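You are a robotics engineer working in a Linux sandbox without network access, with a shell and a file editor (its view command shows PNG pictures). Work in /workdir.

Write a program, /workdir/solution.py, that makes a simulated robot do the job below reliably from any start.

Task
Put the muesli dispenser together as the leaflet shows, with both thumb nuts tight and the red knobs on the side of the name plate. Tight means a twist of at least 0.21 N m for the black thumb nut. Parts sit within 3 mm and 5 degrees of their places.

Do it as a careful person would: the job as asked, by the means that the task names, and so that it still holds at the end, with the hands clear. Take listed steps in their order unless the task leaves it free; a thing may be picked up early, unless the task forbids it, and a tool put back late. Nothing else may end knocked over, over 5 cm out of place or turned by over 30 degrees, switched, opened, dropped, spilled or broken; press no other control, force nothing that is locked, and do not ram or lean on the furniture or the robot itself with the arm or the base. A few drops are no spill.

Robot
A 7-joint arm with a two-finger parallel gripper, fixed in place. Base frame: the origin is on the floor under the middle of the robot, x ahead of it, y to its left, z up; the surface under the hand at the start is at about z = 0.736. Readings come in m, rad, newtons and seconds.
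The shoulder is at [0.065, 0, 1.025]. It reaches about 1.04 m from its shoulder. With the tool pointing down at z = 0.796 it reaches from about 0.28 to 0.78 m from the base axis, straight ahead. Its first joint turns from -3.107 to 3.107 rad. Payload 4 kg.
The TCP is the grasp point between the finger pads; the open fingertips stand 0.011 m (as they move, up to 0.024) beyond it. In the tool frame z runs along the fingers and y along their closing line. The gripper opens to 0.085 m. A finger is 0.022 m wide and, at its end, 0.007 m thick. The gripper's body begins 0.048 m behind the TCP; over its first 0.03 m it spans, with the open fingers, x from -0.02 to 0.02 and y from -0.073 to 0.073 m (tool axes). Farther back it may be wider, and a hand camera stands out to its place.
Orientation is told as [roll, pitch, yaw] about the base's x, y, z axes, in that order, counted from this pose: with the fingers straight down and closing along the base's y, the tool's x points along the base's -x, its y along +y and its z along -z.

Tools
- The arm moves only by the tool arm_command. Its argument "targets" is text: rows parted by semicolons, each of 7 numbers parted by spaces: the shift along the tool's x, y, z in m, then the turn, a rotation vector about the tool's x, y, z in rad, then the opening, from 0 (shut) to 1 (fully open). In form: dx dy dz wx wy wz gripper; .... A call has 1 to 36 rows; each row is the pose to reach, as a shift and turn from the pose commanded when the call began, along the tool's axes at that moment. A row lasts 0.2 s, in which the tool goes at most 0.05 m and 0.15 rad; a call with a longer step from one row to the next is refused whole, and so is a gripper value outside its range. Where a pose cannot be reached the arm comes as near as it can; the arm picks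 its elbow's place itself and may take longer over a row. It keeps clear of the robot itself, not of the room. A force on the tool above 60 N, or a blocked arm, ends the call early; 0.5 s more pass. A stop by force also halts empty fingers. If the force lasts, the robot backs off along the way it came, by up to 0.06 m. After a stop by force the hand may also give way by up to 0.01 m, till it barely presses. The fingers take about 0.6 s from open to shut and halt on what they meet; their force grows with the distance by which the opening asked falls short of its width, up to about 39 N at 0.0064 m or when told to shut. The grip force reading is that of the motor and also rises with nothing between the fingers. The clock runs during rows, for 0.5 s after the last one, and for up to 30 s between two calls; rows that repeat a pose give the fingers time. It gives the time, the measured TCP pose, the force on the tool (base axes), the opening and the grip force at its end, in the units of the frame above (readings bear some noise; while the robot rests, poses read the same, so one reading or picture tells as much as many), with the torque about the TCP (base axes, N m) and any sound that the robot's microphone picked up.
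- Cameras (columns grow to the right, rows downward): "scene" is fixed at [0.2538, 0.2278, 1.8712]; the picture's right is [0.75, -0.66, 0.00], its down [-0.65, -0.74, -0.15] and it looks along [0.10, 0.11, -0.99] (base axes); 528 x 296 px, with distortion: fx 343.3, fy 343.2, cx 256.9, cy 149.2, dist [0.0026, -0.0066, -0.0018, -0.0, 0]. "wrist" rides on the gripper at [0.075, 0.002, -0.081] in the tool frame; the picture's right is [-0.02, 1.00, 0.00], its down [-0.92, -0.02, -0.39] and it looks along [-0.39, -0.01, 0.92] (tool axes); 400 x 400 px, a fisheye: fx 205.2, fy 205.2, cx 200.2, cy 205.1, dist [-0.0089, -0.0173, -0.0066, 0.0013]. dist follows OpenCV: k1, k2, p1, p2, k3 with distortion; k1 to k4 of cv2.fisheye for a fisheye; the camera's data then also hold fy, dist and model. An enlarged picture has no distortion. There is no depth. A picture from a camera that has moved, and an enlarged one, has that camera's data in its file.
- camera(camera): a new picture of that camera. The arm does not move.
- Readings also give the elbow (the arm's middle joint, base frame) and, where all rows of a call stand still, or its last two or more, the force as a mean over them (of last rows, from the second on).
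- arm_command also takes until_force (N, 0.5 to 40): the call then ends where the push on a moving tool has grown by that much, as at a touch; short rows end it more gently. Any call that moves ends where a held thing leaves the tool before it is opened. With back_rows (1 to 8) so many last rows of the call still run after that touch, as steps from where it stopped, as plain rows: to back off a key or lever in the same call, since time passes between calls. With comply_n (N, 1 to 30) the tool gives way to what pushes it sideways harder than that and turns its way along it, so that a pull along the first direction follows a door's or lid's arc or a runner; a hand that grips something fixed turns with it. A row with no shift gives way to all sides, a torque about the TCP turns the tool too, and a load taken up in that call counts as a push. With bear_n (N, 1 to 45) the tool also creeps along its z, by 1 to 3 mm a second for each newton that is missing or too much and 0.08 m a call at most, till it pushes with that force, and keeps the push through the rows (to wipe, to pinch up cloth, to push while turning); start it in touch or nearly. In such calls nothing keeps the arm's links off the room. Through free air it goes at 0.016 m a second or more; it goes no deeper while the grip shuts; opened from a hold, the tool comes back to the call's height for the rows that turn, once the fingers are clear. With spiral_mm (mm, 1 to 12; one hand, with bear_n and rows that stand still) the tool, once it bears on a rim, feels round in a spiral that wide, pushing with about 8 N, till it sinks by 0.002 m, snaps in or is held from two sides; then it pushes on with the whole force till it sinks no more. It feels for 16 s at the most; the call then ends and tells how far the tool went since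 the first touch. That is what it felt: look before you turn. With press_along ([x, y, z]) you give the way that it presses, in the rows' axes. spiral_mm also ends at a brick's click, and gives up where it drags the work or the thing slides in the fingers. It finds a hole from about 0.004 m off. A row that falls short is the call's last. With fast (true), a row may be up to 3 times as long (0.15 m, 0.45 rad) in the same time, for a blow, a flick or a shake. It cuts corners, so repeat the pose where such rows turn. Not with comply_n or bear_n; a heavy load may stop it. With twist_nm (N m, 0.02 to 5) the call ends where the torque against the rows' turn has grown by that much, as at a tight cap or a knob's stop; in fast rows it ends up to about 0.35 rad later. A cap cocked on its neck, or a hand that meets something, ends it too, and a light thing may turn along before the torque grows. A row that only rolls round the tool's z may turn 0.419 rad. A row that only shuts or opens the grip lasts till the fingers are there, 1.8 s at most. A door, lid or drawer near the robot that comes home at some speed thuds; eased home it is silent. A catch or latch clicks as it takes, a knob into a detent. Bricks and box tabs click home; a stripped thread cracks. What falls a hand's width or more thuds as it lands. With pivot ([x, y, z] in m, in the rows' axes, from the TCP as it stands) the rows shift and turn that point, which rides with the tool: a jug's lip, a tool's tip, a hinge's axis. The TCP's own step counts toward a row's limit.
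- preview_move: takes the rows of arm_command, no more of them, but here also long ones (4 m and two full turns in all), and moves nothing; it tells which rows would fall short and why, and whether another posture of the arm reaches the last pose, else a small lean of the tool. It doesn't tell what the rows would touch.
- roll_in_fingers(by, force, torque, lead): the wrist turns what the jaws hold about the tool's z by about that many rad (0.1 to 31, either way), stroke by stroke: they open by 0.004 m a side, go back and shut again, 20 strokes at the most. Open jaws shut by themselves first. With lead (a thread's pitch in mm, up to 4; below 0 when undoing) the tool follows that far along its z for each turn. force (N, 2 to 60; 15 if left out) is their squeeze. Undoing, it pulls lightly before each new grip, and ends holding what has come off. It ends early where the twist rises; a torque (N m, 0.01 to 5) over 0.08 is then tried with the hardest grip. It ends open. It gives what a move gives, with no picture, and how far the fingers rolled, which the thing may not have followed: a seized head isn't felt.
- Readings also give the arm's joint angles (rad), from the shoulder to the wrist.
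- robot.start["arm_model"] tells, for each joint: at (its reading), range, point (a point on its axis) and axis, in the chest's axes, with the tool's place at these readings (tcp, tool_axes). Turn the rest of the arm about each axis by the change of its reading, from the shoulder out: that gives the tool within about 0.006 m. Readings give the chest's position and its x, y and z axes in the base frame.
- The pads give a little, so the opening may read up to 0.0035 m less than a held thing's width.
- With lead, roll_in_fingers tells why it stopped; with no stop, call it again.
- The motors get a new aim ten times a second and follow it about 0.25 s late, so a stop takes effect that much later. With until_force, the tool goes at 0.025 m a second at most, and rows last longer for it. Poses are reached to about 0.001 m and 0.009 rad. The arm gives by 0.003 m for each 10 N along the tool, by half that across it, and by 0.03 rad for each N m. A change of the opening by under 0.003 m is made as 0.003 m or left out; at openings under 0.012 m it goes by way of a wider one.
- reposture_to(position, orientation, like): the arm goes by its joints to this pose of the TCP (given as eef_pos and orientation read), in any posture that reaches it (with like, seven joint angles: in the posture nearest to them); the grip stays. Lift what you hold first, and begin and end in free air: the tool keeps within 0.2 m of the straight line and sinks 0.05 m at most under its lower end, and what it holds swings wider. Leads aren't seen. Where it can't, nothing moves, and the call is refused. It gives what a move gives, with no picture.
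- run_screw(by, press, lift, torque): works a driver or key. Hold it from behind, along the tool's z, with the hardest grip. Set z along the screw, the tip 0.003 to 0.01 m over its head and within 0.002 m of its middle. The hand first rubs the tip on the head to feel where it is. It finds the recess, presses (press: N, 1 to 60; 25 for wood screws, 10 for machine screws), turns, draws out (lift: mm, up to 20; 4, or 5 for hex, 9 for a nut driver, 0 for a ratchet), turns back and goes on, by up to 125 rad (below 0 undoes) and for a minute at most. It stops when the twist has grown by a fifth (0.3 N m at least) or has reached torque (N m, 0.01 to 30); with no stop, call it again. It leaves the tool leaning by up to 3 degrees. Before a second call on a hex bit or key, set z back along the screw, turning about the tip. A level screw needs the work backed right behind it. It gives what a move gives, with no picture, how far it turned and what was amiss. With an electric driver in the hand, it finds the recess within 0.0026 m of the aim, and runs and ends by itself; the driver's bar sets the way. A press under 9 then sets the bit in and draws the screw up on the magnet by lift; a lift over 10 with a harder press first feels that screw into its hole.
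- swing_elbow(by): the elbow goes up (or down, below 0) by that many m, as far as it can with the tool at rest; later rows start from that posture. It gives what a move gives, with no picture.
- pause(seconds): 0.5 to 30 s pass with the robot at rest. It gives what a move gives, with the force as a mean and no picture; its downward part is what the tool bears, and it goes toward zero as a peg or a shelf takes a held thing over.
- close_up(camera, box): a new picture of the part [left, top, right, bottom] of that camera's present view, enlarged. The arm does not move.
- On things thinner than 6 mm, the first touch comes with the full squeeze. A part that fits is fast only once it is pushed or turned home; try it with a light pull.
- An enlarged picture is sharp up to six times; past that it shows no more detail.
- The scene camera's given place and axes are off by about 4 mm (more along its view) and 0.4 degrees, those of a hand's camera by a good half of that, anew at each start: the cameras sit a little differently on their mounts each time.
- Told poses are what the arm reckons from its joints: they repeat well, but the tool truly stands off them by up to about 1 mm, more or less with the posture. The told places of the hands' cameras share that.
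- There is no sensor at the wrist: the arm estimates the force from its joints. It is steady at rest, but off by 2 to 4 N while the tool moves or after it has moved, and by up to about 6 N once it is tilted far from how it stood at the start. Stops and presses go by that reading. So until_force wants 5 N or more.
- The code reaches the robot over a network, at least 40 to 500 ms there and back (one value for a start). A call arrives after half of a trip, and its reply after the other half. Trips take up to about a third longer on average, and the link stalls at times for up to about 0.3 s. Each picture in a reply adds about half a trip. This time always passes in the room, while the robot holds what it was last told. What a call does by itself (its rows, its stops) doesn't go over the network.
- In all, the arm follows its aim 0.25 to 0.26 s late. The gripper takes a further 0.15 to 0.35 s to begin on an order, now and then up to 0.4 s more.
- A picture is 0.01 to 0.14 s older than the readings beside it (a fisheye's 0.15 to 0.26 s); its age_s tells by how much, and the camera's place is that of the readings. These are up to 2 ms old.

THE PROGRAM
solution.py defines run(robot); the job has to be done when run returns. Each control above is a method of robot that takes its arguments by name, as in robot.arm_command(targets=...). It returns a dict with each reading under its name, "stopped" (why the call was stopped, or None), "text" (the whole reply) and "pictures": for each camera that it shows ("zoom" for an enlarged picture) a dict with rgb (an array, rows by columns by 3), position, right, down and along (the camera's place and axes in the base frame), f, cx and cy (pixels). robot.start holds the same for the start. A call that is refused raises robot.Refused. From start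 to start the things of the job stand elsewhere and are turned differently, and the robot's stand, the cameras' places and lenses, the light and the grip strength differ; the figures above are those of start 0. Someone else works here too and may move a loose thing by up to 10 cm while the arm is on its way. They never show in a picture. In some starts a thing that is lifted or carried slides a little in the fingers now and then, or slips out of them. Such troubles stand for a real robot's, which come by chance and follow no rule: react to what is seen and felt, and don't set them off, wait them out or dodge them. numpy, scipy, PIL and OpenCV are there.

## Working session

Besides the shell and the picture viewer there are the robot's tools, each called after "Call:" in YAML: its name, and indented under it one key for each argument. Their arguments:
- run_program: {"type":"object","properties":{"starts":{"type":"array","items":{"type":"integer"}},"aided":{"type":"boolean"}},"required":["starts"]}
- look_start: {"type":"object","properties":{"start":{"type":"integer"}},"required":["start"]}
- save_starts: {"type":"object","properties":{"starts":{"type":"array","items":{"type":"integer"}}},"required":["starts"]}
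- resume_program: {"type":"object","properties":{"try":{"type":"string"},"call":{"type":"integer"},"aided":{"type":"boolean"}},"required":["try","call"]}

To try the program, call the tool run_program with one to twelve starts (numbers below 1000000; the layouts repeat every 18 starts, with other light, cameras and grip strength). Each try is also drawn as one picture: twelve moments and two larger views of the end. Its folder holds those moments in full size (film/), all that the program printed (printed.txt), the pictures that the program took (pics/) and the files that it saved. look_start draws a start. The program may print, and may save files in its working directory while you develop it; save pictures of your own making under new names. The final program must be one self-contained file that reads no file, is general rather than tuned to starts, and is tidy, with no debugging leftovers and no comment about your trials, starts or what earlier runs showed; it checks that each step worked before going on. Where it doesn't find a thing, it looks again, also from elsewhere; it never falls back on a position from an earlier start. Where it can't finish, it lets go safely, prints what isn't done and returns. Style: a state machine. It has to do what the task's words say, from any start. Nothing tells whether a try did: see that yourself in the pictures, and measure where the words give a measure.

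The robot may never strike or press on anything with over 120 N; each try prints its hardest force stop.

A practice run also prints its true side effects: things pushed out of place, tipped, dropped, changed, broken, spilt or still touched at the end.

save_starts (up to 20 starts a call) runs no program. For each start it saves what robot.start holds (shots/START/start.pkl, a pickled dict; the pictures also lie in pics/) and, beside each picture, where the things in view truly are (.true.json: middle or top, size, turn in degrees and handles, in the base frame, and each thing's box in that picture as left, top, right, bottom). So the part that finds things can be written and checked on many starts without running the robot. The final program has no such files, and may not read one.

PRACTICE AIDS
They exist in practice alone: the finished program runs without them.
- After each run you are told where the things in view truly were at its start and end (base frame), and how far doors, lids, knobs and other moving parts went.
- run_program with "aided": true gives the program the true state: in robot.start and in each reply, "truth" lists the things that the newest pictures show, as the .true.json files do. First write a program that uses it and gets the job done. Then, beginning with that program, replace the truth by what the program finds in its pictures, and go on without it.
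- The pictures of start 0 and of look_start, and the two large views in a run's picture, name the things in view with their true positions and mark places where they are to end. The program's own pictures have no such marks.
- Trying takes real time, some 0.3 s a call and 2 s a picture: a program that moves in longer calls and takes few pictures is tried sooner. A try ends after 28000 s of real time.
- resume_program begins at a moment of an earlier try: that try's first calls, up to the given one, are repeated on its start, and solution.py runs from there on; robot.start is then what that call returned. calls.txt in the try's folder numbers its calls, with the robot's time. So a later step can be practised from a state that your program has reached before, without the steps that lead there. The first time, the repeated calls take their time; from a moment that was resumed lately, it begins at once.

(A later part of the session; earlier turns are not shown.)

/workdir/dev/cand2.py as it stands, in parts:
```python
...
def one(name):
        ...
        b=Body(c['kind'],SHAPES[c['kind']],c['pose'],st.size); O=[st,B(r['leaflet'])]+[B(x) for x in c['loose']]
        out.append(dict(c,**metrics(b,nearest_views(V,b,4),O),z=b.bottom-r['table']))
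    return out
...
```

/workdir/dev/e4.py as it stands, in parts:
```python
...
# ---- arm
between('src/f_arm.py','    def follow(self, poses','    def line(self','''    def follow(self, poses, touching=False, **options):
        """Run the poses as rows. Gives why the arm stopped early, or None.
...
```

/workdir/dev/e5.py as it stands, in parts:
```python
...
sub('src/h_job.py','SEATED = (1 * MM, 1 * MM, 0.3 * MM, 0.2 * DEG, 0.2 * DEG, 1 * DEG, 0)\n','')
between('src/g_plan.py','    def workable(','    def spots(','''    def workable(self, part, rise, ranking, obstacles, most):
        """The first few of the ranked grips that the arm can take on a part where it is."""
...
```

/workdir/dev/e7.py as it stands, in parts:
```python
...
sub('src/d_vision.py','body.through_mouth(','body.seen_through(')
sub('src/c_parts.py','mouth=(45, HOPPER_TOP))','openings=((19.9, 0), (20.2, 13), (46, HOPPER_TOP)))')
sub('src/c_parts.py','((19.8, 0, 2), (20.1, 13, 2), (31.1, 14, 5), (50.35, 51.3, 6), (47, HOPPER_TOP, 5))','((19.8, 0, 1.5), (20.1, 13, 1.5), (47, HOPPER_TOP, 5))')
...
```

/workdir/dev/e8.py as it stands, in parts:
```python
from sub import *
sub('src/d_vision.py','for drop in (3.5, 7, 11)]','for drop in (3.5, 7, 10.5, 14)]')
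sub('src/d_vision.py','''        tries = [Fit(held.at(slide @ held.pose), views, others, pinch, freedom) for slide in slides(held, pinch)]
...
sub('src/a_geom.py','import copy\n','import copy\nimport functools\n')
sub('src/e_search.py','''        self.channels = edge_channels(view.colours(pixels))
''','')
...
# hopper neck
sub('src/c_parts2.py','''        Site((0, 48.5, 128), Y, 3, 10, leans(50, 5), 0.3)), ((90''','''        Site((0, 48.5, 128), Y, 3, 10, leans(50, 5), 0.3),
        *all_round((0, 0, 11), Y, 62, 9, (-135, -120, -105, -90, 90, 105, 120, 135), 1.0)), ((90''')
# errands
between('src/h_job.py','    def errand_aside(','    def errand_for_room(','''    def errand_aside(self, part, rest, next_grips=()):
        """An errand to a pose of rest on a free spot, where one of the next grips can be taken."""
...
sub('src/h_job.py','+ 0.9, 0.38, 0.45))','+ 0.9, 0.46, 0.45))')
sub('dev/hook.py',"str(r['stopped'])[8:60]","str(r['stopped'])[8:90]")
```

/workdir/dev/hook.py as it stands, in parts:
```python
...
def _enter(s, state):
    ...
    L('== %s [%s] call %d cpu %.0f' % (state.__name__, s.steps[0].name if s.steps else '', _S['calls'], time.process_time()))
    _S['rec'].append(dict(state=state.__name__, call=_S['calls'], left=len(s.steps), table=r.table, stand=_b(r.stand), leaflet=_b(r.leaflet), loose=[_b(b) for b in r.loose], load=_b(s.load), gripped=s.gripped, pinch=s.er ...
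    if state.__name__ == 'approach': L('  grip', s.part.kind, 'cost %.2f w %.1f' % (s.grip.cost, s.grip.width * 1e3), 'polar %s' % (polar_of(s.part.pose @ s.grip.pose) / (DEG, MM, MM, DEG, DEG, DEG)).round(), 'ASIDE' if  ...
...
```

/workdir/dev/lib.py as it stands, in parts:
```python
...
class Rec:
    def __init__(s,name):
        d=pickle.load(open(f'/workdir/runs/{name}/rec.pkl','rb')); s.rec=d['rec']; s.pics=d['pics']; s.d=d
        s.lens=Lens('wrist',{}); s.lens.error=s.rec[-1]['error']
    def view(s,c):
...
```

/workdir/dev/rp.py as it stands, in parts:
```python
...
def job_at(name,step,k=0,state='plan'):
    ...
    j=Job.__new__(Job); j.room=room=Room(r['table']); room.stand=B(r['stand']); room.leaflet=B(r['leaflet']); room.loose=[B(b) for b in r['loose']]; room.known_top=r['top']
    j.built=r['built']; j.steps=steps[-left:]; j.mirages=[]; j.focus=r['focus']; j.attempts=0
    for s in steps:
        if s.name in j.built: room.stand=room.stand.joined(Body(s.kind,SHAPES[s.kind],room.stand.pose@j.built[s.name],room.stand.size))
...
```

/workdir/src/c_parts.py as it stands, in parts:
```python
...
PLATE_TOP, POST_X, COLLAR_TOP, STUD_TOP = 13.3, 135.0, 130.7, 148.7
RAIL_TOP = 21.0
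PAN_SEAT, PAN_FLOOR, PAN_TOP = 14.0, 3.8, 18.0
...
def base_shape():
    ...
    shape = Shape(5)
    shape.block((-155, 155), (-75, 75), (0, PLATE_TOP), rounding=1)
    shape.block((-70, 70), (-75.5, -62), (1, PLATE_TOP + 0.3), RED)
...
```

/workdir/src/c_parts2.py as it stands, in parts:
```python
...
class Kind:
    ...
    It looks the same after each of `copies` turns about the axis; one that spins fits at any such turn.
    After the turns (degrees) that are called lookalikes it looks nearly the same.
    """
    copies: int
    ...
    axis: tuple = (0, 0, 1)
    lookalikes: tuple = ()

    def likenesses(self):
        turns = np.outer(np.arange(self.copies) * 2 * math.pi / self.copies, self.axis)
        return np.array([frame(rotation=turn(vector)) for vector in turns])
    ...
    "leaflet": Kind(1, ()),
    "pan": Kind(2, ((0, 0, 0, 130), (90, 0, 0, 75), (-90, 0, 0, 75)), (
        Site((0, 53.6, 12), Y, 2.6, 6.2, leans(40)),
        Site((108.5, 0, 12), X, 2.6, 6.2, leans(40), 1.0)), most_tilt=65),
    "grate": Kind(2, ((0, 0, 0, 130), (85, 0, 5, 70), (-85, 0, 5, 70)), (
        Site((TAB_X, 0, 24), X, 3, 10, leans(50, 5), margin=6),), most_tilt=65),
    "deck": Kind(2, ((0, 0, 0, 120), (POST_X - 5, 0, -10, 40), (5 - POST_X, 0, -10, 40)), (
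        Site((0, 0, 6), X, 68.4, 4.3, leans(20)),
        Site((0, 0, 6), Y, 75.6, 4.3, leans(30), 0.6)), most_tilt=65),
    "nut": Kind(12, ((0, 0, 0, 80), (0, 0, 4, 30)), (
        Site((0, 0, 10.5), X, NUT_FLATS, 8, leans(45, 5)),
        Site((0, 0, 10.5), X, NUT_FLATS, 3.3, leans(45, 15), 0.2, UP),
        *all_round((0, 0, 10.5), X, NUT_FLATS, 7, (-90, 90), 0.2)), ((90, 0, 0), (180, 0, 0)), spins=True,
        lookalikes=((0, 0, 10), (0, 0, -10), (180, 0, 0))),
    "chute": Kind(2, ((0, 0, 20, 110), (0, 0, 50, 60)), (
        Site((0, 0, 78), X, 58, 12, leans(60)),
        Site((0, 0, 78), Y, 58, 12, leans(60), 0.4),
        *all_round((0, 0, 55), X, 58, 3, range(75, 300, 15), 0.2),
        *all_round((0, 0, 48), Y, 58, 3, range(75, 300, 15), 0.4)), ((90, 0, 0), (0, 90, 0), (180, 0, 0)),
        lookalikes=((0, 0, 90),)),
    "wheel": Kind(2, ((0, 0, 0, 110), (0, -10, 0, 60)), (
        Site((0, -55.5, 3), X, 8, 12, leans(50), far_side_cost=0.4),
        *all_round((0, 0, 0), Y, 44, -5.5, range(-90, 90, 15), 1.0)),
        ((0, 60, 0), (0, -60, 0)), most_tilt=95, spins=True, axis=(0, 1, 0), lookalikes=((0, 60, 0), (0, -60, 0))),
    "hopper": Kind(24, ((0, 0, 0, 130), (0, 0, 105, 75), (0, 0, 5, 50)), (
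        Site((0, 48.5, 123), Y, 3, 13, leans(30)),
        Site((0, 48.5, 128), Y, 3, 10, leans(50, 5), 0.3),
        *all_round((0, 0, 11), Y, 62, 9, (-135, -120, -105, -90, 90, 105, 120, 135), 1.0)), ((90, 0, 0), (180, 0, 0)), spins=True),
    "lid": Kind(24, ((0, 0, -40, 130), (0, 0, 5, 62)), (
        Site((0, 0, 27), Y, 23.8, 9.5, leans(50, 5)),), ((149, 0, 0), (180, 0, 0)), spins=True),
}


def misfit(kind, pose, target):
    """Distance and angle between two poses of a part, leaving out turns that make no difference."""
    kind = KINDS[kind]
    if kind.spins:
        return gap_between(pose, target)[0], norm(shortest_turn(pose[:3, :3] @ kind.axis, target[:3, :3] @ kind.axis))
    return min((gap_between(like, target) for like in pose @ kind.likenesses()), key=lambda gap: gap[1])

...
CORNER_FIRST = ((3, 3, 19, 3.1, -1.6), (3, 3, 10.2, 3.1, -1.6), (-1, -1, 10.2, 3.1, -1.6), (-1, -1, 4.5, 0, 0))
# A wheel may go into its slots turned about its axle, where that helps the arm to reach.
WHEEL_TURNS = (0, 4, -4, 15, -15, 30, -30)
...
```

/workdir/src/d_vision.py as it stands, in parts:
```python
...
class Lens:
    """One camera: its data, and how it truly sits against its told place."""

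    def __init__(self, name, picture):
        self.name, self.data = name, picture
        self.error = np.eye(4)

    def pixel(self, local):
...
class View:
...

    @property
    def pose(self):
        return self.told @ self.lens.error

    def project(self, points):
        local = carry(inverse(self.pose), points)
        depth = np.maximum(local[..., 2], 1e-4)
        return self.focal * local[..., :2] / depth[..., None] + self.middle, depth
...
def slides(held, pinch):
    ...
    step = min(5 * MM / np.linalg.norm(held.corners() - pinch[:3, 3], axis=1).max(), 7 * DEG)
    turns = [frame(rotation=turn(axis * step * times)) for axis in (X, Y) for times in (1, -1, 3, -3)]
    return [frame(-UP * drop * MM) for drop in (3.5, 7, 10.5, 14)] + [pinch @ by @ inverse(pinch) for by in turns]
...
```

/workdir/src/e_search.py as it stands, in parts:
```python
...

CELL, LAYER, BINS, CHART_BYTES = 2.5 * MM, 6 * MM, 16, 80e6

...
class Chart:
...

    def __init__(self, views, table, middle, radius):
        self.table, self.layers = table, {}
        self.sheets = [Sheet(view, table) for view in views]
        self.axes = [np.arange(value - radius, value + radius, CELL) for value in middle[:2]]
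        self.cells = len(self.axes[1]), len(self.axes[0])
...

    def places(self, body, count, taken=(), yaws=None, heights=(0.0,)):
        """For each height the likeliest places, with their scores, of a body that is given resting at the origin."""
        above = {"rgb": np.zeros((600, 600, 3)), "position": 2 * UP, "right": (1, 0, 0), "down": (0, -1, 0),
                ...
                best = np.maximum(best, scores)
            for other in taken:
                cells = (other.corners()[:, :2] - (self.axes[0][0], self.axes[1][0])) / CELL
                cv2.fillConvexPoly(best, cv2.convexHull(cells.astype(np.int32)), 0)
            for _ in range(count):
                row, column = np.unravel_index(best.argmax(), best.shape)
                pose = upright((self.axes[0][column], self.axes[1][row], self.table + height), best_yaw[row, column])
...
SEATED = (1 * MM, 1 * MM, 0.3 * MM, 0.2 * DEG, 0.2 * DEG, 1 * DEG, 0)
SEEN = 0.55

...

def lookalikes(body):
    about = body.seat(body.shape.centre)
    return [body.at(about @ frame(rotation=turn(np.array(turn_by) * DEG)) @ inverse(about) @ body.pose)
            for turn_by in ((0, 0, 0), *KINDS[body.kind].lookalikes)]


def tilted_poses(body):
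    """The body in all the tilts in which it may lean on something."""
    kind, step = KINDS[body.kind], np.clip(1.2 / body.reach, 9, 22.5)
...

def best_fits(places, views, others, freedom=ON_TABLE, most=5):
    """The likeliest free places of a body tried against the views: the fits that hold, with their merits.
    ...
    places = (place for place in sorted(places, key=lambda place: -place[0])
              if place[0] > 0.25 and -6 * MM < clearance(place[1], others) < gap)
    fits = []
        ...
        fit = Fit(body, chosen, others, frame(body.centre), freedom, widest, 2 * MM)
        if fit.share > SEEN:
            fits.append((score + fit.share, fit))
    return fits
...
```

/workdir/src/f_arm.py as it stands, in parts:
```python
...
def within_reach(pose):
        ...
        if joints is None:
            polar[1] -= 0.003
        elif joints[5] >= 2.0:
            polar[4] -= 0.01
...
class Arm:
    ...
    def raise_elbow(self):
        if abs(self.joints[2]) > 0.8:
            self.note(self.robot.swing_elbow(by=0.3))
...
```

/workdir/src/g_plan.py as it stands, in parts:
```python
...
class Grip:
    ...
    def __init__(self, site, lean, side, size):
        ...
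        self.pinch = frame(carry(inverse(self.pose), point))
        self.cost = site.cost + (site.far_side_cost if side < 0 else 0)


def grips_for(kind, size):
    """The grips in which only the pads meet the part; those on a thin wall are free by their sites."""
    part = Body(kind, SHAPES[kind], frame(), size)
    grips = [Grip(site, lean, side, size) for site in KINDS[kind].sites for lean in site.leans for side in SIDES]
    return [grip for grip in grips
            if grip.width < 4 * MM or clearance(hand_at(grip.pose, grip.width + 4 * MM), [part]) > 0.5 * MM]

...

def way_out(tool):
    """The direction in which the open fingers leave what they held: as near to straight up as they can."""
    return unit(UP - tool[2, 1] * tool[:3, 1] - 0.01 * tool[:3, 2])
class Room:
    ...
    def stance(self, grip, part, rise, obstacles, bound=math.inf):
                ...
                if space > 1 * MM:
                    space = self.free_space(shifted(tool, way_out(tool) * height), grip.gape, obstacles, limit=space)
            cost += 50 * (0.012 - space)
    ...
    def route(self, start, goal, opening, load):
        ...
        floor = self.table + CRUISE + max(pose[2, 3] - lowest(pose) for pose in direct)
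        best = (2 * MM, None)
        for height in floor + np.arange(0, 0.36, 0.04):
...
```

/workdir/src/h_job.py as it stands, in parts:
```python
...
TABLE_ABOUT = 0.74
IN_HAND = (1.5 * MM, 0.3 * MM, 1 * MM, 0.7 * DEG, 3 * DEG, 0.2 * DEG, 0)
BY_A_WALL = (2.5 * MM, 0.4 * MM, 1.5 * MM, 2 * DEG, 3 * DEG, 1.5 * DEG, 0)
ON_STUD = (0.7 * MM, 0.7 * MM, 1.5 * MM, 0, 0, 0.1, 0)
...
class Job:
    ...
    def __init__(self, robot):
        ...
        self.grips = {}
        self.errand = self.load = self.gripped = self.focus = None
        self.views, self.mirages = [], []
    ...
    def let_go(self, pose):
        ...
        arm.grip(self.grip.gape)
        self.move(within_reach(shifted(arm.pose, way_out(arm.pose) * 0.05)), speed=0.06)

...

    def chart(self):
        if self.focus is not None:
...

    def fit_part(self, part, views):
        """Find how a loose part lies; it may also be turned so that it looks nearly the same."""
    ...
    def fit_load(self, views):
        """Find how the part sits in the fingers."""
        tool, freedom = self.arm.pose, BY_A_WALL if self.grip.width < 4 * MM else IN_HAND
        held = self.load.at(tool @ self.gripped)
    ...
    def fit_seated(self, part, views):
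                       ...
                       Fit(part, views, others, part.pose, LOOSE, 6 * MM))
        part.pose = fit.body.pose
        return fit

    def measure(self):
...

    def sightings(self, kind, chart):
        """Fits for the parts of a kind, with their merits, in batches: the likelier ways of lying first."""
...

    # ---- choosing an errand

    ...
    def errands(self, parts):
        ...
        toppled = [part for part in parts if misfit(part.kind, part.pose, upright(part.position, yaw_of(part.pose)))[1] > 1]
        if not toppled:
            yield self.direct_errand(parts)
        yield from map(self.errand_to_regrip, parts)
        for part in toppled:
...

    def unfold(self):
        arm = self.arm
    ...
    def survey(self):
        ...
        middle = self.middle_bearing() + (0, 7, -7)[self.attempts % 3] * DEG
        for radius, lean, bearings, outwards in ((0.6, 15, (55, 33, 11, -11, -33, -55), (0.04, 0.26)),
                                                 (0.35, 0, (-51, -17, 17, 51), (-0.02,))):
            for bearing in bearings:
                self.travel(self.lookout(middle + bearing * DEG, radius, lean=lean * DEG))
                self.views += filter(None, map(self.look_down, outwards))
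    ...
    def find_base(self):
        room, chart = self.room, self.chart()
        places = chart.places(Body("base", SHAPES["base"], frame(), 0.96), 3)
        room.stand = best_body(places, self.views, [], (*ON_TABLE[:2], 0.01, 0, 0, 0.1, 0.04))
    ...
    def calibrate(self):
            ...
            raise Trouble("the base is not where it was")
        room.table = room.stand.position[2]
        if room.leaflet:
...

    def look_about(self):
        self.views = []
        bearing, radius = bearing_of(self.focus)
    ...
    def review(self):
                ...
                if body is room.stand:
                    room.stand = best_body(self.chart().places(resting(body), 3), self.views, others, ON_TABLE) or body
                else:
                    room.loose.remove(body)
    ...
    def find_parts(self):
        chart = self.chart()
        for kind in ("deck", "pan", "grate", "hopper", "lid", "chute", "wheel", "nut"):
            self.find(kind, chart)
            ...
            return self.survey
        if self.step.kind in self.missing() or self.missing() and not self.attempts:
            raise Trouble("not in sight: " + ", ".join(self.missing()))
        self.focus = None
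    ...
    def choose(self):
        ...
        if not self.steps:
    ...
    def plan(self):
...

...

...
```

```bash
cd /workdir/dev; cat > e9.py <<'EOF'
from sub import *
P='src/c_parts2.py'
sub(P,'''    After the turns (degrees) that are called lookalikes it looks nearly the same.
    """''','''    After the turns (degrees) and shifts (mm) that are called lookalikes it looks nearly the same.
    At least the share `plain` of its faces looks even. One that sags may tilt across the pads.
    """''')
sub(P,'''    lookalikes: tuple = ()
''','''    lookalikes: tuple = ()
    plain: float = 0.0
    sags: bool = False
''')
between(P,'    "pan": Kind(','def misfit','''    "pan": Kind(2, ((0, 0, 0, 130), (90, 0, 0, 75), (-90, 0, 0, 75)), (
        Site((0, 53.6, 12), Y, 2.6, 6.2, leans(40)),
        Site((108.5, 0, 12), X, 2.6, 6.2, leans(40), 1.0)), most_tilt=65, plain=0.45),
    "grate": Kind(2, ((0, 0, 0, 130), (85, 0, 5, 70), (-85, 0, 5, 70)), (
        Site((TAB_X, 0, 24), X, 3, 10, leans(50, 5), margin=6),),
        most_tilt=65, lookalikes=tuple((0, 0, 0, x, 0, 0) for x in (-14, -9, -5, 5, 9, 14)), sags=True),
    "deck": Kind(2, ((0, 0, 0, 120), (POST_X - 5, 0, -10, 40), (5 - POST_X, 0, -10, 40)), (
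        Site((0, 0, 6), X, 68.4, 4.3, leans(20)),
        Site((0, 0, 6), Y, 75.6, 4.3, leans(30), 0.6)), most_tilt=65, plain=0.5),
    "nut": Kind(12, ((0, 0, 0, 80), (0, 0, 4, 30)), (
        Site((0, 0, 10.5), X, NUT_FLATS, 8, leans(45, 5), margin=7),
        Site((0, 0, 10.5), X, NUT_FLATS, 8, leans(55, 11), 0.4, margin=3.5),
        Site((0, 0, 10.5), turn(UP * 15 * DEG) @ X, NUT_FLATS + 0.6, 8, leans(55, 11), 0.7, margin=3.5),
        Site((0, 0, 10.5), X, NUT_FLATS, 3.3, leans(45, 15), 0.2, UP),
        *all_round((0, 0, 10.5), X, NUT_FLATS, 7, (-90, 90), 0.2)), ((90, 0, 0), (180, 0, 0)), spins=True,
        lookalikes=((0, 0, 10), (0, 0, -10), (180, 0, 0)), plain=0.6),
    "chute": Kind(2, ((0, 0, 20, 110), (0, 0, 50, 60)), (
        Site((0, 0, 78), X, 58, 12, leans(60)),
        Site((0, 0, 78), Y, 58, 12, leans(60), 0.4),
        *all_round((0, 0, 55), X, 58, 3, range(75, 300, 15), 0.2),
        *all_round((0, 0, 48), Y, 58, 3, range(75, 300, 15), 0.4),
        Site((27, 0, 80), X, 3.9, 10, leans(45, 15), 1.2, margin=5)), ((90, 0, 0), (0, 90, 0), (180, 0, 0)),
        lookalikes=((0, 0, 90),), plain=0.3),
    "wheel": Kind(2, ((0, 0, 0, 110), (0, -10, 0, 60)), (
        Site((0, -55.5, 3), X, 8, 12, leans(50), far_side_cost=0.4),
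        *all_round((0, 0, 0), Y, 44, -5.5, range(-90, 90, 15), 1.0)), ((0, 60, 0), (0, -60, 0)),
        most_tilt=95, spins=True, axis=(0, 1, 0), lookalikes=((0, 60, 0), (0, -60, 0)), plain=0.1),
    "hopper": Kind(24, ((0, 0, 0, 130), (0, 0, 105, 75), (0, 0, 5, 50)), (
        Site((0, 48.5, 123), Y, 3, 13, leans(30)),
        Site((0, 48.5, 128), Y, 3, 10, leans(50, 5), 0.3),
        *all_round((0, 0, 11), Y, 62, 9, (-135, -120, -105, -90, 90, 105, 120, 135), 1.0)),
        ((90, 0, 0), (62.4, 0, 0), (180, 0, 0)), spins=True, plain=0.7, sags=True),
    "lid": Kind(24, ((0, 0, -40, 130), (0, 0, 5, 62)), (
        Site((0, 0, 27), Y, 23.8, 9.5, leans(50, 5)),), ((149, 0, 0), (180, 0, 0)), spins=True, plain=0.75),
}


''')
sub(P,'''# A wheel may go into''','''# The ways in which the pan can stay up on the rails: lift in mm, tilts in degrees.
ON_RAILS = ((3.4, 3.8, 0), (3.4, -3.8, 0), (3.4, 0, 1.9), (3.4, 0, -1.9), (7, 0, 0))
# A wheel may go into''')

P='src/d_vision.py'
sub(P,'''    turns = [frame(rotation=turn(axis * step * times)) for axis in (X, Y) for times in (1, -1, 3, -3)]''',
'''    axes = (X, Y) if KINDS[held.kind].sags else (Y,)
    turns = [frame(rotation=turn(axis * step * times)) for axis in axes for times in (1, -1, 3, -3)]''')
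sub(P,'''    """One camera: its data, and how it truly sits against its told place."""''','''    """One camera: its data, how it truly sits against its told place, and the colour in which it shows the table."""''')
sub(P,'''        self.error = np.eye(4)
''','''        self.error, self.ground = np.eye(4), None
''')

P='src/e_search.py'
sub(P,'''    def __init__(self, views, table, middle, radius):
        self.table, self.layers = table, {}
        self.sheets = [Sheet(view, table) for view in views]
''','''    def __init__(self, sheets, table, middle, radius):
        self.sheets, self.table, self.layers = sheets, table, {}
''')
sub(P,'CHART_BYTES = 2.5 * MM, 6 * MM, 16, 80e6','CHART_BYTES = 2.5 * MM, 6 * MM, 16, 70e6')
between(P,'def lookalikes','def tilted_poses','''def lookalikes(body):
    about = body.seat(body.shape.centre)
    changes = [frame(np.array(change[3:] or (0, 0, 0)) * MM, turn(np.array(change[:3]) * DEG))
               for change in KINDS[body.kind].lookalikes]
    return [body] + [body.at(about @ change @ inverse(about) @ body.pose) for change in changes]


''')
sub(P,'def best_fits(','''def plainness(body, views, others):
    """The share of a body's faces that the views show as even and in the colour of their paint."""
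    agree = [False] * 10
    for outline in outlines_of(body, views, others, 1 * MM):
        view = outline.view
        edges, depth = view.project(body.point(outline.local))
        step = max(view.focal / np.median(depth) * MM, 1)
        corners = view.project(body.corners())[0]
        pixels = np.stack(np.meshgrid(*np.linspace(corners.min(0), corners.max(0), 24).T), -1).reshape(-1, 2)
        own, paint = view.first_hits(pixels, [body])
        inside = view.shows(pixels) & (own < view.first_hits(pixels, others + [view.hand])[0])
        inside &= np.linalg.norm(pixels[:, None] - edges, axis=2).min(1) > 2.5 * step
        colours = view.colours(pixels[:, None] + circle(1.5 * step, 4))
        light = colours.mean(2) + 25
        red, green, blue = ((colours.mean(1) + 10) / (view.lens.ground + 10)).T
        painted = ((red > 1.4 * blue) == (paint == RED)) & ((paint != DARK) | (green < 0.75))
        agree.extend((painted & (np.ptp(light, axis=1) < 0.2 * light.mean(1)))[inside])
    return np.mean(agree)


def best_fits(''')
sub(P,'''        if fit.share > SEEN:
            fits.append((score + fit.share, fit))''','''        if fit.share > SEEN and plainness(fit.body, chosen, others) >= KINDS[body.kind].plain:
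            fit.share -= 0.2 * (len(chosen) == 1)
            fits.append((score + fit.share, fit))''')
sub(P,'SEEN = 0.55','SEEN, SURE = 0.5, 0.72')
sub(P,'place[0] > 0.25','place[0] > 0.2')

P='src/f_arm.py'
sub(P,'''            polar[1] -= 0.003
        elif joints[5]''','''            polar[1] -= math.copysign(0.003, norm(wrist_of(pose_of(polar)) - SHOULDER) - 0.5)
        elif joints[5]''')
sub(P,'''    @property
    def eye(self):''','''    @property
    def twisted(self):
        """Whether the arm is far from the posture that the plans count on."""
        return self.joints[1] < -0.1 or abs(self.joints[2]) > 1.2 or abs(self.joints[4]) > 1.8

    @property
    def eye(self):''')

P='src/g_plan.py'
sub(P,'''        self.cost = site.cost + (site.far_side_cost if side < 0 else 0)
''','''        self.cost = site.cost + (site.far_side_cost if side < 0 else 0)
        self.wall = -approach @ axes if site.width < 4 else None

    def drawn_off(self, tool, distance):
        """The tool taken off the part: along a thin wall, or else as near to straight up as the fingers allow."""
        way = way_up(tool) if self.wall is None else tool[:3, :3] @ self.wall
        return raised(shifted(tool, way * min(distance, APPROACH)), max(distance - APPROACH, 0))
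''')
sub(P,'if grip.width < 4 * MM or clearance','if grip.wall is not None or clearance')
sub(P,'''def way_out(tool):
    """The direction in which the open fingers leave what they held: as near to straight up as they can."""''','''def way_up(tool):
    """The steepest direction along the pads."""''')
sub(P,'shifted(tool, way_out(tool) * height), grip.gape','grip.drawn_off(tool, height), grip.gape')
sub(P,'best = (2 * MM, None)','best = (0.0, None)')

P='src/h_job.py'
sub(P,'IN_HAND = (1.5 * MM, 0.3 * MM, 1 * MM, 0.7 * DEG, 3 * DEG, 0.2 * DEG, 0)\nBY_A_WALL','IN_HAND = (2 * MM, 0.3 * MM, 1 * MM, 0.7 * DEG, 3 * DEG, 0.3 * DEG, 0)\nSAGGING')
sub(P,'BY_A_WALL if self.grip.width < 4 * MM else','SAGGING if KINDS[self.load.kind].sags else')
sub(P,'self.errand = self.load = self.gripped = self.focus = None','self.errand = self.load = self.gripped = self.focus = self.anchor = None\n        self.surveyed = False')
sub(P,'within_reach(shifted(arm.pose, way_out(arm.pose) * 0.05))','within_reach(self.grip.drawn_off(arm.pose, 0.05))')
sub(P,'within_reach(shifted(tool, way_out(tool) * height))','within_reach(self.grip.drawn_off(part.pose @ self.grip.pose, height))')
sub(P,'            tool = part.pose @ self.grip.pose\n            self.travel','            self.travel')
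sub(P,'''        arm.line(within_reach(shifted(arm.pose, way_out(arm.pose) * APPROACH)), speed=0.025, until_force=15)''',
'''        clear = self.grip.drawn_off(arm.pose, APPROACH) if self.errand else raised(arm.pose, 0.02)
        arm.line(within_reach(clear), speed=0.025, until_force=15)''')
between(P,'    def chart(self):','    def fit_part','''    def charts(self):
        """A chart of all that was looked over, and one of the place in question if there is one."""
        table = self.room.table
        sheets = [Sheet(view, table) for view in self.views]
        near = None if self.focus is None else Chart(sheets, table, self.focus, 0.3)
        middle = np.mean([sheet.eye for sheet in sheets], 0)
        return Chart(sheets, table, middle, 0.66) if self.surveyed else near, near

    def fit_stand(self, views, others):
        """Find the stand near to where it was last seen well, or else where it was pushed."""
        room = self.room
        stand = room.stand.at(raised(self.anchor, room.table - self.anchor[2, 3]))
        others = room.bodies(but=room.stand) + others
        fit = near = Fit(stand, views, others, stand.pose, STANDING)
        if fit.count > 40:
            if fit.share < 0.6:
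                fit = likelier(fit, Fit(stand, views, others, stand.pose, ON_TABLE, 14 * MM))
            if fit.share < 0.3:
                raise Trouble("the base is not where it was", stand.position)
            room.stand = fit.body
            if fit.share > 0.75 and (fit is not near or gap_between(fit.body.pose, stand.pose)[0] > 2 * MM):
                self.anchor = fit.body.pose
        return fit

''')
sub(P,'''        part.pose = fit.body.pose
        return fit
''','''        for lift, *tilt in ON_RAILS if part.kind == "pan" else ():
            cocked = home @ frame(UP * lift * MM, turn(np.array([*tilt, 0]) * DEG))
            fit = likelier(fit, Fit(part.at(cocked), views, others, cocked, ON_TABLE, 5 * MM), 0.04)
        part.pose = fit.body.pose
        return fit
''')
between(P,'    def sightings','    # ---- choosing','''    def sightings(self, kind, chart, near):
        """Fits for the parts of a kind, with their merits, in batches: the likelier ways of lying first."""
        bodies, body = self.room.bodies(), Body(kind, SHAPES[kind], frame(), self.room.stand.size)
        rests = rest_poses(body)
        for poses in (rests[:1], rests[1:]):
            yield best_fits([place for pose in poses for place in chart.places(pose, 6, bodies)], self.views, bodies)
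        if kind == self.step.kind:
            places = [(0.6, body.at(raised(self.seat(), height))) for height in (0, self.entry - 4 * MM)]
            yield best_fits(places, self.views, bodies, LOOSE)
        if near:
            for poses, heights in ((rests, np.arange(1, 25, 2) * LAYER), (tilted_poses(body), (0, 3 * LAYER))):
                places = [[place for pose in poses for place in near.places(pose, 3, taken, heights=heights)]
                          for taken in ([], [self.room.stand])]
                yield [pair for some in places for pair in best_fits(some, self.views, bodies, LOOSE)]

    def find(self, kind, charts):
        """Note the missing parts of a kind. A doubtful sighting counts only once the whole table was looked over."""
        room, count, rated, found = self.room, self.missing().count(kind), [], []
        for batch, sightings in enumerate(self.sightings(kind, *charts) if count else ()):
            for merit, fit in sightings:
                fit.share -= 0.15 * sum(fit.body.is_like(mirage) for mirage in self.mirages)
                if fit.share > SURE or self.surveyed:
                    rated.append((merit + fit.share - 0.08 * batch, fit))
            found = []
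            for _, fit in sorted(rated, key=lambda pair: -pair[0]):
                others = room.loose + [other.body for other in found]
                apart = all(norm(fit.body.centre - other.centre) > 0.02 for other in others)
                if len(found) < count and apart and clearance(fit.body, [room.stand] + others) > -3 * MM:
                    found.append(fit)
            if sum(fit.share > SURE for fit in found) == count:
                break
        room.loose += [fit.body for fit in found]
        return found

    def doubt(self, part, why):
        """Forget a part, so that it is looked for anew."""
        self.room.loose.remove(part)
        self.mirages.append(part)
        return Trouble(why, part.centre)

''')
sub(P,'''        if not toppled:
            yield self.direct_errand(parts)
''','''        yield self.direct_errand([part for part in parts if part not in toppled])
''')
between(P,'    def unfold','        for radius, lean, bearings','''    def straighten(self, bearing):
        """Go up into free air, and there to the posture with the elbow on top."""
        arm = self.arm
        height = 0.42 + (arm.pose[2, 3] - self.held().bottom if self.load else 0)
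        arm.line(within_reach(raised(arm.pose, max(self.room.table + height - arm.pose[2, 3], 0))), speed=0.15)
        arm.reposture(self.lookout(bearing, 0.45, height))

    def unfold(self):
        arm = self.arm
        if arm.joints[1] < 0 or abs(arm.joints[2]) > 0.6:
            self.straighten(self.middle_bearing())
        arm.line(within_reach(raised(arm.pose, max(self.room.table + 0.39 - arm.pose[2, 3], 0))), speed=0.2)
        return self.survey

    def survey(self):
        self.views, self.surveyed = self.views[:3] if self.focus is not None else [], True
        middle = self.middle_bearing() + (0, 7, -7)[self.attempts % 3] * DEG
''')
sub(P,'''        room, chart = self.room, self.chart()
''','''        room, chart = self.room, self.charts()[0]
        self.arm.lenses["wrist"].ground = np.median([np.median(view.image[::8, ::8], (0, 1)) for view in self.views], 0)
''')
sub(P,'room.table = room.stand.position[2]','room.table, self.anchor = room.stand.position[2], room.stand.pose')
sub(P,'''    def look_about(self):
        self.views = []''','''    def look_about(self):
        self.views, self.surveyed = [], False''')
sub(P,'''                    room.stand = best_body(self.chart().places(resting(body), 3), self.views, others, ON_TABLE) or body
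''','''                    room.stand = best_body(self.charts()[0].places(resting(body), 3), self.views, others, ON_TABLE) or body
                    self.anchor = room.stand.pose
''')
between(P,'        chart = self.chart()\n        for kind','        if self.step.kind in self.missing() or','''        charts = self.charts()
        for kind in ("deck", "pan", "grate", "hopper", "lid", "chute", "wheel", "nut"):
            self.find(kind, charts)
        self.room.note_top()
        if self.missing() and not self.surveyed:
            return self.survey
''')
sub(P,'''raise Trouble("not in sight: " + ", ".join(self.missing()))''','''raise Trouble("not in sight: " + ", ".join(self.missing()), self.seat()[:3, 3] if self.attempts % 2 else None)''')
sub(P,'''raise Trouble(f"there is no way to take the {self.step.name}", (strays or parts)[0].centre)''','''raise self.doubt((strays or parts)[0], f"there is no way to take the {self.step.name}")''')
sub(P,'''                room.loose.remove(part)
                self.mirages.append(part)
                raise Trouble(f"the {part.kind} is not where it was")''','''                raise self.doubt(part, f"the {part.kind} is not where it was")''')
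sub(P,'''force=12):
                return self.set_down''','''force=12):
                if arm.twisted:
                    self.straighten(bearing_of(arm.pose[:3, 3])[0])
                return self.set_down''')
sub(P,'''        self.errand = None
        arm.raise_elbow()
''','''        self.errand = None
        if arm.twisted:
            self.straighten(bearing_of(arm.pose[:3, 3])[0])
''')
sub(P,'''            return self.finish
        if self.focus is not None:
            return self.look_about''','''            return self.finish
        if self.arm.twisted:
            self.straighten(bearing_of(self.arm.pose[:3, 3])[0])
        if self.focus is not None:
            return self.look_about''')
sub('src/e_search.py','freedom=ON_TABLE, most=5','freedom=ON_TABLE, most=7')
sub('src/f_arm.py','if abs(self.joints[2]) > 0.8:','if abs(self.joints[2]) > 0.8 and self.joints[5] > 0.4:')
EOF
python3 e9.py; cd ..; grep -n "way_out\|self.chart()" src/*.py; for f in runs/01[67]_*/log.txt; do grep -o "q3567 \[.*\]" $f | tr -d '[]' | awk -v f=$f '{a=$2<0?-$2:$2; b=$3<0?-$3:$3; if(a>A)A=a; if(b>B)B=b} END{printf "%s q3 %.1f q5 %.1f; ", substr(f,15,3),A,B}'; done
```

```text
108 q3 1.4 q5 1.3; 109 q3 1.0 q5 1.0; 110 q3 0.9 q5 0.6; 111 q3 1.3 q5 0.8; 112 q3 1.1 q5 0.7; 114 q3 1.0 q5 0.8; 116 q3 0.7 q5 0.5; 117 q3 0.7 q5 0.4; 113 q3 0.9 q5 2.0; 115 q3 1.0 q5 0.9; 118 q3 1.0 q5 2.5; 119 q3 1.0 q5 1.2; 120 q3 1.1 q5 2.6; 121 q3 1.3 q5 1.0; 122 q3 2.0 q5 2.8; 123 q3 1.5 q5 1.3; 
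```

```bash
cd /workdir/dev; cat > e10.py <<'EOF'
from sub import *
P='src/e_search.py'
sub(P,'''    def places(self, body, count, taken=(), yaws=None, heights=(0.0,)):
        """For each height the likeliest places, with their scores, of a body that is given resting at the origin."""''',
'''    def places(self, body, count, taken=(), anywhere=0, yaws=None, heights=(0.0,)):
        """For each height the likeliest places, with their scores, of a body that is given resting at the origin.

        So many of them lie beside the bodies that have taken some of the table, and so many more anywhere.
        """''')
sub(P,'''            for other in taken:
                cells = (other.corners()[:, :2] - (self.axes[0][0], self.axes[1][0])) / CELL
                cv2.fillConvexPoly(best, cv2.convexHull(cells.astype(np.int32)), 0)
            for _ in range(count):
''','''            for number in range(anywhere + count):
                for other in taken if number == anywhere else ():
                    cells = (other.corners()[:, :2] - (self.axes[0][0], self.axes[1][0])) / CELL
                    cv2.fillConvexPoly(best, cv2.convexHull(cells.astype(np.int32)), 0)
''')
P='src/h_job.py'
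sub(P,'''                places = [[place for pose in poses for place in near.places(pose, 3, taken, heights=heights)]
                          for taken in ([], [self.room.stand])]
                yield [pair for some in places for pair in best_fits(some, self.views, bodies, LOOSE)]
''','''                places = [place for pose in poses for place in near.places(pose, 3, [stand], 3, heights=heights)]
                over = [place for place in places if (np.abs(stand.local(place[1].centre)[:2]) < PLATE_HALF).all()]
                for some in (over, [place for place in places if place not in over]):
                    yield best_fits(some, self.views, bodies, LOOSE)
''')
sub(P,'''        bodies, body = self.room.bodies(), Body(kind, SHAPES[kind], frame(), self.room.stand.size)
''','''        stand, bodies = self.room.stand, self.room.bodies()
        body = Body(kind, SHAPES[kind], frame(), stand.size)
''')
sub(P,'0.08 * batch','0.08 * min(batch, 3)')
sub(P,'''        return self.accept if self.seen_home() else self.inspect''','''        """A glossy part shows too little from one side."""
        return self.accept if self.seen_home() and not self.part.shape.glossy else self.inspect''')
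P='src/c_parts.py'
sub(P,'RAIL_TOP = 21.0','PLATE_HALF, RAIL_TOP = (155.0, 75.0), 21.0')
sub(P,'shape.block((-155, 155), (-75, 75), (0, PLATE_TOP), rounding=1)','shape.block(*np.outer(PLATE_HALF, SIDES), (0, PLATE_TOP), rounding=1)')
sub('dev/hook.py','focus=s.focus,','focus=s.focus, ground=s.arm.lenses["wrist"].ground,')
sub('dev/rp.py',"j.attempts=0\n","j.attempts=0; j.anchor=room.stand.pose\n")
sub('dev/lib.py',"s.lens.error=s.rec[-1]['error']","s.lens.error=s.rec[-1]['error']; s.lens.ground=np.median([np.median(v.image[::8,::8],(0,1)) for v in s.views('survey')],0)")
EOF
python3 e10.py; sed -i 's/\*\*metrics(b,nearest_views(V,b,4),O)/plain=plainness(b,nearest_views(V,b,4),O),nv=len(nearest_views(V,b,4))/' cand2.py; python3 cand2.py; python3 cand3.py "share-0.2*(nv==1)" plain; cd ..; for s in 113 118 120; do awk '/^==/{st=$2" "$3" "$4} /q3567/{x=$0; sub(/.*q3567 \[/,"",x); sub(/\].*/,"",x); split(x,a," "); b=a[2]<0?-a[2]:a[2]; if(b>1.5 && st!=last){print FILENAME, st, $1, x; last=st}}' runs/017_start$s/log.txt | head -5; done
```

```text
runs/017_start113/log.txt approach [left hopper] c866  0.1 -1.7  1.   2.7
runs/017_start113/log.txt grasp [left hopper] c875  0.5 -2.   1.5  3.1
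runs/017_start113/log.txt finish [left hopper] c877  0.5 -2.   1.5  3.1
runs/017_start113/log.txt finish [] call c879  0.7 -1.8  1.4  2.8
runs/017_start118/log.txt bring [grate] call c167  0.3 -2.3  0.5  2.5
runs/017_start118/log.txt align [grate] call c171  0.4 -2.4  0.6  2.6
runs/017_start118/log.txt insert [grate] call c175  0.4 -2.4  0.6  2.6
runs/017_start118/log.txt release [grate] call c180  0.4 -2.5  0.6  2.6
runs/017_start120/log.txt bring [grate] call c132 -0.5  2.6  0.8 -2.6
runs/017_start120/log.txt align [grate] call c136 -0.6  2.6  1.  -2.6
runs/017_start120/log.txt insert [grate] call c140 -0.6  2.6  1.  -2.6
runs/017_start120/log.txt release [grate] call c145 -0.6  2.6  1.  -2.6
```

View /workdir/tmp/m.png

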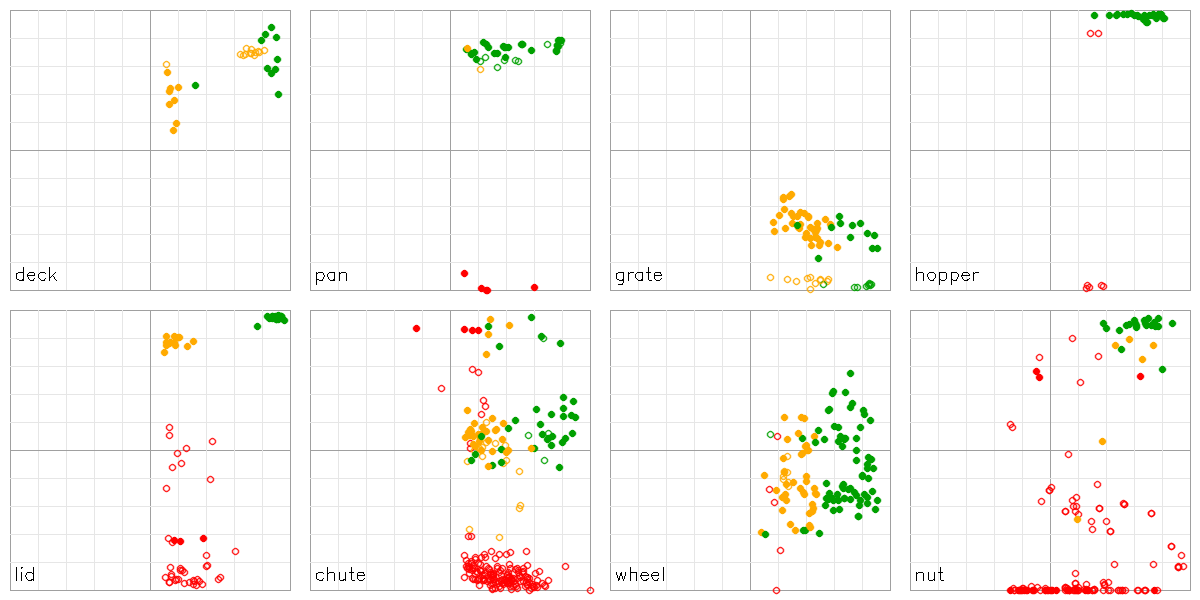

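```bash
cd /workdir && ls -la && ls -la src dev && wc -l src/*.py && cat mk.sh lg.sh st.sh
```

```text
total 164
drwxr-xr-x 10 agent agent   4096 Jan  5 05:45 .
drwxr-xr-x 22 root  root    4096 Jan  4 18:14 ..
drwxr-xr-x  2 agent agent   4096 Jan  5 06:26 __pycache__
drwxr-xr-x  2 agent agent   4096 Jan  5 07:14 dev
-rwxr-xr-x  1 agent agent    313 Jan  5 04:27 lg.sh
-rwxr-xr-x  1 agent agent    190 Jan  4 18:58 mk.sh
-rw-r--r--  1 agent agent    810 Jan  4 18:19 mont.py
drwxr-xr-x  2 agent agent   4096 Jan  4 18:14 pics
drwxr-xr-x 56 agent agent   4096 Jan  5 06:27 runs
drwxr-xr-x 20 agent agent   4096 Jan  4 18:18 shots
-rw-r--r--  1 agent agent 110477 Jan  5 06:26 solution.py
drwxr-xr-x  2 agent agent   4096 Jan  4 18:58 src
-rwxr-xr-x  1 agent agent    395 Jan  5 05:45 st.sh
drwxr-xr-x  3 agent agent   4096 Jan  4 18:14 start0
drwxr-xr-x  2 agent agent   4096 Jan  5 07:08 tmp
dev:
total 280
drwxr-xr-x  2 agent agent  4096 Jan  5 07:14 .
drwxr-xr-x 10 agent agent  4096 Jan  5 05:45 ..
-rw-r--r--  1 agent agent  1997 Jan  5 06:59 cand.py
-rw-r--r--  1 agent agent  1995 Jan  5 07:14 cand2.py
-rw-r--r--  1 agent agent   809 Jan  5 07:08 cand3.py
-rw-r--r--  1 agent agent   851 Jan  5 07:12 ck.py
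-rw-r--r--  1 agent agent   752 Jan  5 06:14 det.py
-rw-r--r--  1 agent agent  1956 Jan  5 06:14 drop.py
-rw-r--r--  1 agent agent  1415 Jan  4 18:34 dv.py
-rw-r--r--  1 agent agent  1833 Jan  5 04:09 e1.py
-rw-r--r--  1 agent agent  2939 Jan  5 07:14 e10.py
-rw-r--r--  1 agent agent  2103 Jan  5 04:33 e2.py
-rw-r--r--  1 agent agent  1572 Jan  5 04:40 e3.py
-rw-r--r--  1 agent agent 15445 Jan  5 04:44 e4.py
-rw-r--r--  1 agent agent  6215 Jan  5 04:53 e5.py
-rw-r--r--  1 agent agent  2114 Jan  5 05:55 e6.py
-rw-r--r--  1 agent agent  3924 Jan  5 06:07 e7.py
-rw-r--r--  1 agent agent  9774 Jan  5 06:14 e8.py
-rw-r--r--  1 agent agent 16966 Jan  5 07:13 e9.py
-rw-r--r--  1 agent agent    18 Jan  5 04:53 few.py
-rw-r--r--  1 agent agent  1404 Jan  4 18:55 fing.py
-rw-r--r--  1 agent agent  6765 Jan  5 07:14 hook.py
-rw-r--r--  1 agent agent  1872 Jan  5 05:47 hp.py
-rw-r--r--  1 agent agent   684 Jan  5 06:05 hp2.py
-rw-r--r--  1 agent agent  1971 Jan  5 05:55 ih.py
-rw-r--r--  1 agent agent   561 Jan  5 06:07 ih2.py
-rw-r--r--  1 agent agent   466 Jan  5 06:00 ih3.py
-rw-r--r--  1 agent agent   476 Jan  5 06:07 ih4.py
-rw-r--r--  1 agent agent   547 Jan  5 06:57 lf.py
-rw-r--r--  1 agent agent  1953 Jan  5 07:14 lib.py
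-rw-r--r--  1 agent agent  7830 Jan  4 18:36 mdl.py
-rw-r--r--  1 agent agent   698 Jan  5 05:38 mem.py
-rw-r--r--  1 agent agent  1216 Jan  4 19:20 pan.py
-rw-r--r--  1 agent agent  2356 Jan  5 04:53 pl.py
-rw-r--r--  1 agent agent   642 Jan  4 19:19 plot.py
-rw-r--r--  1 agent agent  2262 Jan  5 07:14 rp.py
-rw-r--r--  1 agent agent   812 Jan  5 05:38 seq.py
-rw-r--r--  1 agent agent   772 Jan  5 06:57 slips.py
-rw-r--r--  1 agent agent   277 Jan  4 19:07 sub.py
-rw-r--r--  1 agent agent   533 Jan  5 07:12 t.py
-rw-r--r--  1 agent agent   481 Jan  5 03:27 t1.py
-rw-r--r--  1 agent agent   713 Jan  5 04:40 t10.py
-rw-r--r--  1 agent agent   399 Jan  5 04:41 t11.py
-rw-r--r--  1 agent agent  1009 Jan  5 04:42 t12.py
-rw-r--r--  1 agent agent  1453 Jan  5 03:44 t2.py
-rw-r--r--  1 agent agent   976 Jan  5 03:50 t3.py
-rw-r--r--  1 agent agent   373 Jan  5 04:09 t4.py
-rw-r--r--  1 agent agent   985 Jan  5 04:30 t5.py
-rw-r--r--  1 agent agent   481 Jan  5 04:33 t6.py
-rw-r--r--  1 agent agent  1580 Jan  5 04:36 t7.py
-rw-r--r--  1 agent agent   426 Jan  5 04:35 t8.py
-rw-r--r--  1 agent agent  2015 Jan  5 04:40 t9.py
-rw-r--r--  1 agent agent   738 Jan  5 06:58 top.py
-rw-r--r--  1 agent agent   953 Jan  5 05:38 tw.py
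-rw-r--r--  1 agent agent  2583 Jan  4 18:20 x0.py
-rw-r--r--  1 agent agent  5307 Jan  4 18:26 x1.py
-rw-r--r--  1 agent agent  1301 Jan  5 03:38 x2.py

src:
total 132
drwxr-xr-x  2 agent agent  4096 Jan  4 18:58 .
drwxr-xr-x 10 agent agent  4096 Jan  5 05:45 ..
-rw-r--r--  1 agent agent  2267 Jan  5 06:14 a_geom.py
-rw-r--r--  1 agent agent  9168 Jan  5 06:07 b_shape.py
-rw-r--r--  1 agent agent  8687 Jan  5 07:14 c_parts.py
-rw-r--r--  1 agent agent  6641 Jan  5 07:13 c_parts2.py
-rw-r--r--  1 agent agent 15749 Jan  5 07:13 d_vision.py
-rw-r--r--  1 agent agent 11440 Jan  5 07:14 e_search.py
-rw-r--r--  1 agent agent  8820 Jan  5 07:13 f_arm.py
-rw-r--r--  1 agent agent 10490 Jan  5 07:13 g_plan.py
-rw-r--r--  1 agent agent 33875 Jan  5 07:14 h_job.py
    97 src/a_geom.py
   202 src/b_shape.py
   195 src/c_parts.py
   142 src/c_parts2.py
   292 src/d_vision.py
   208 src/e_search.py
   199 src/f_arm.py
   197 src/g_plan.py
   715 src/h_job.py
  2247 total
#!/bin/bash
cd /workdir; export LC_ALL=C
cat src/*.py > solution.py
if [ "$1" != final ]; then cat dev/hook.py "$@" >> solution.py; fi
python3 -m py_compile solution.py && wc -l solution.py
#!/bin/bash
# usage: lg.sh run nth before after : the nth TROUBLE
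f=/workdir/runs/$1/log.txt; n=$(grep -n TROUBLE $f | sed -n ${2}p | cut -d: -f1)
sed -n $((n-${3:-12})),$((n+${4:-0}))p $f | sed -e 's/  */ /g' -e 's/\[ /[/g' -e 's/ \]/]/g' -e 's/out of reach, approached as far as the arm can/OOR/' | cut -c1-230
#!/bin/bash
# usage: st.sh run "step name" from count [grep filter] : log lines of a step
f=/workdir/runs/$1/log.txt; n=$(grep -n "^== .*\[$2\]" $f | head -1 | cut -d: -f1)
tail -n +$n $f | grep -E "${5:-.}" | sed -n ${3:-1},$((${3:-1}+${4:-40}))p | sed -e 's/  */ /g' -e 's/\[ /[/g' -e 's/ \]/]/g' -e 's/ q3567 \[[^]]*\]//' -e 's/: the force on the tool.*//' -e 's/ cpu [0-9]*//' | cut -c1-170
```

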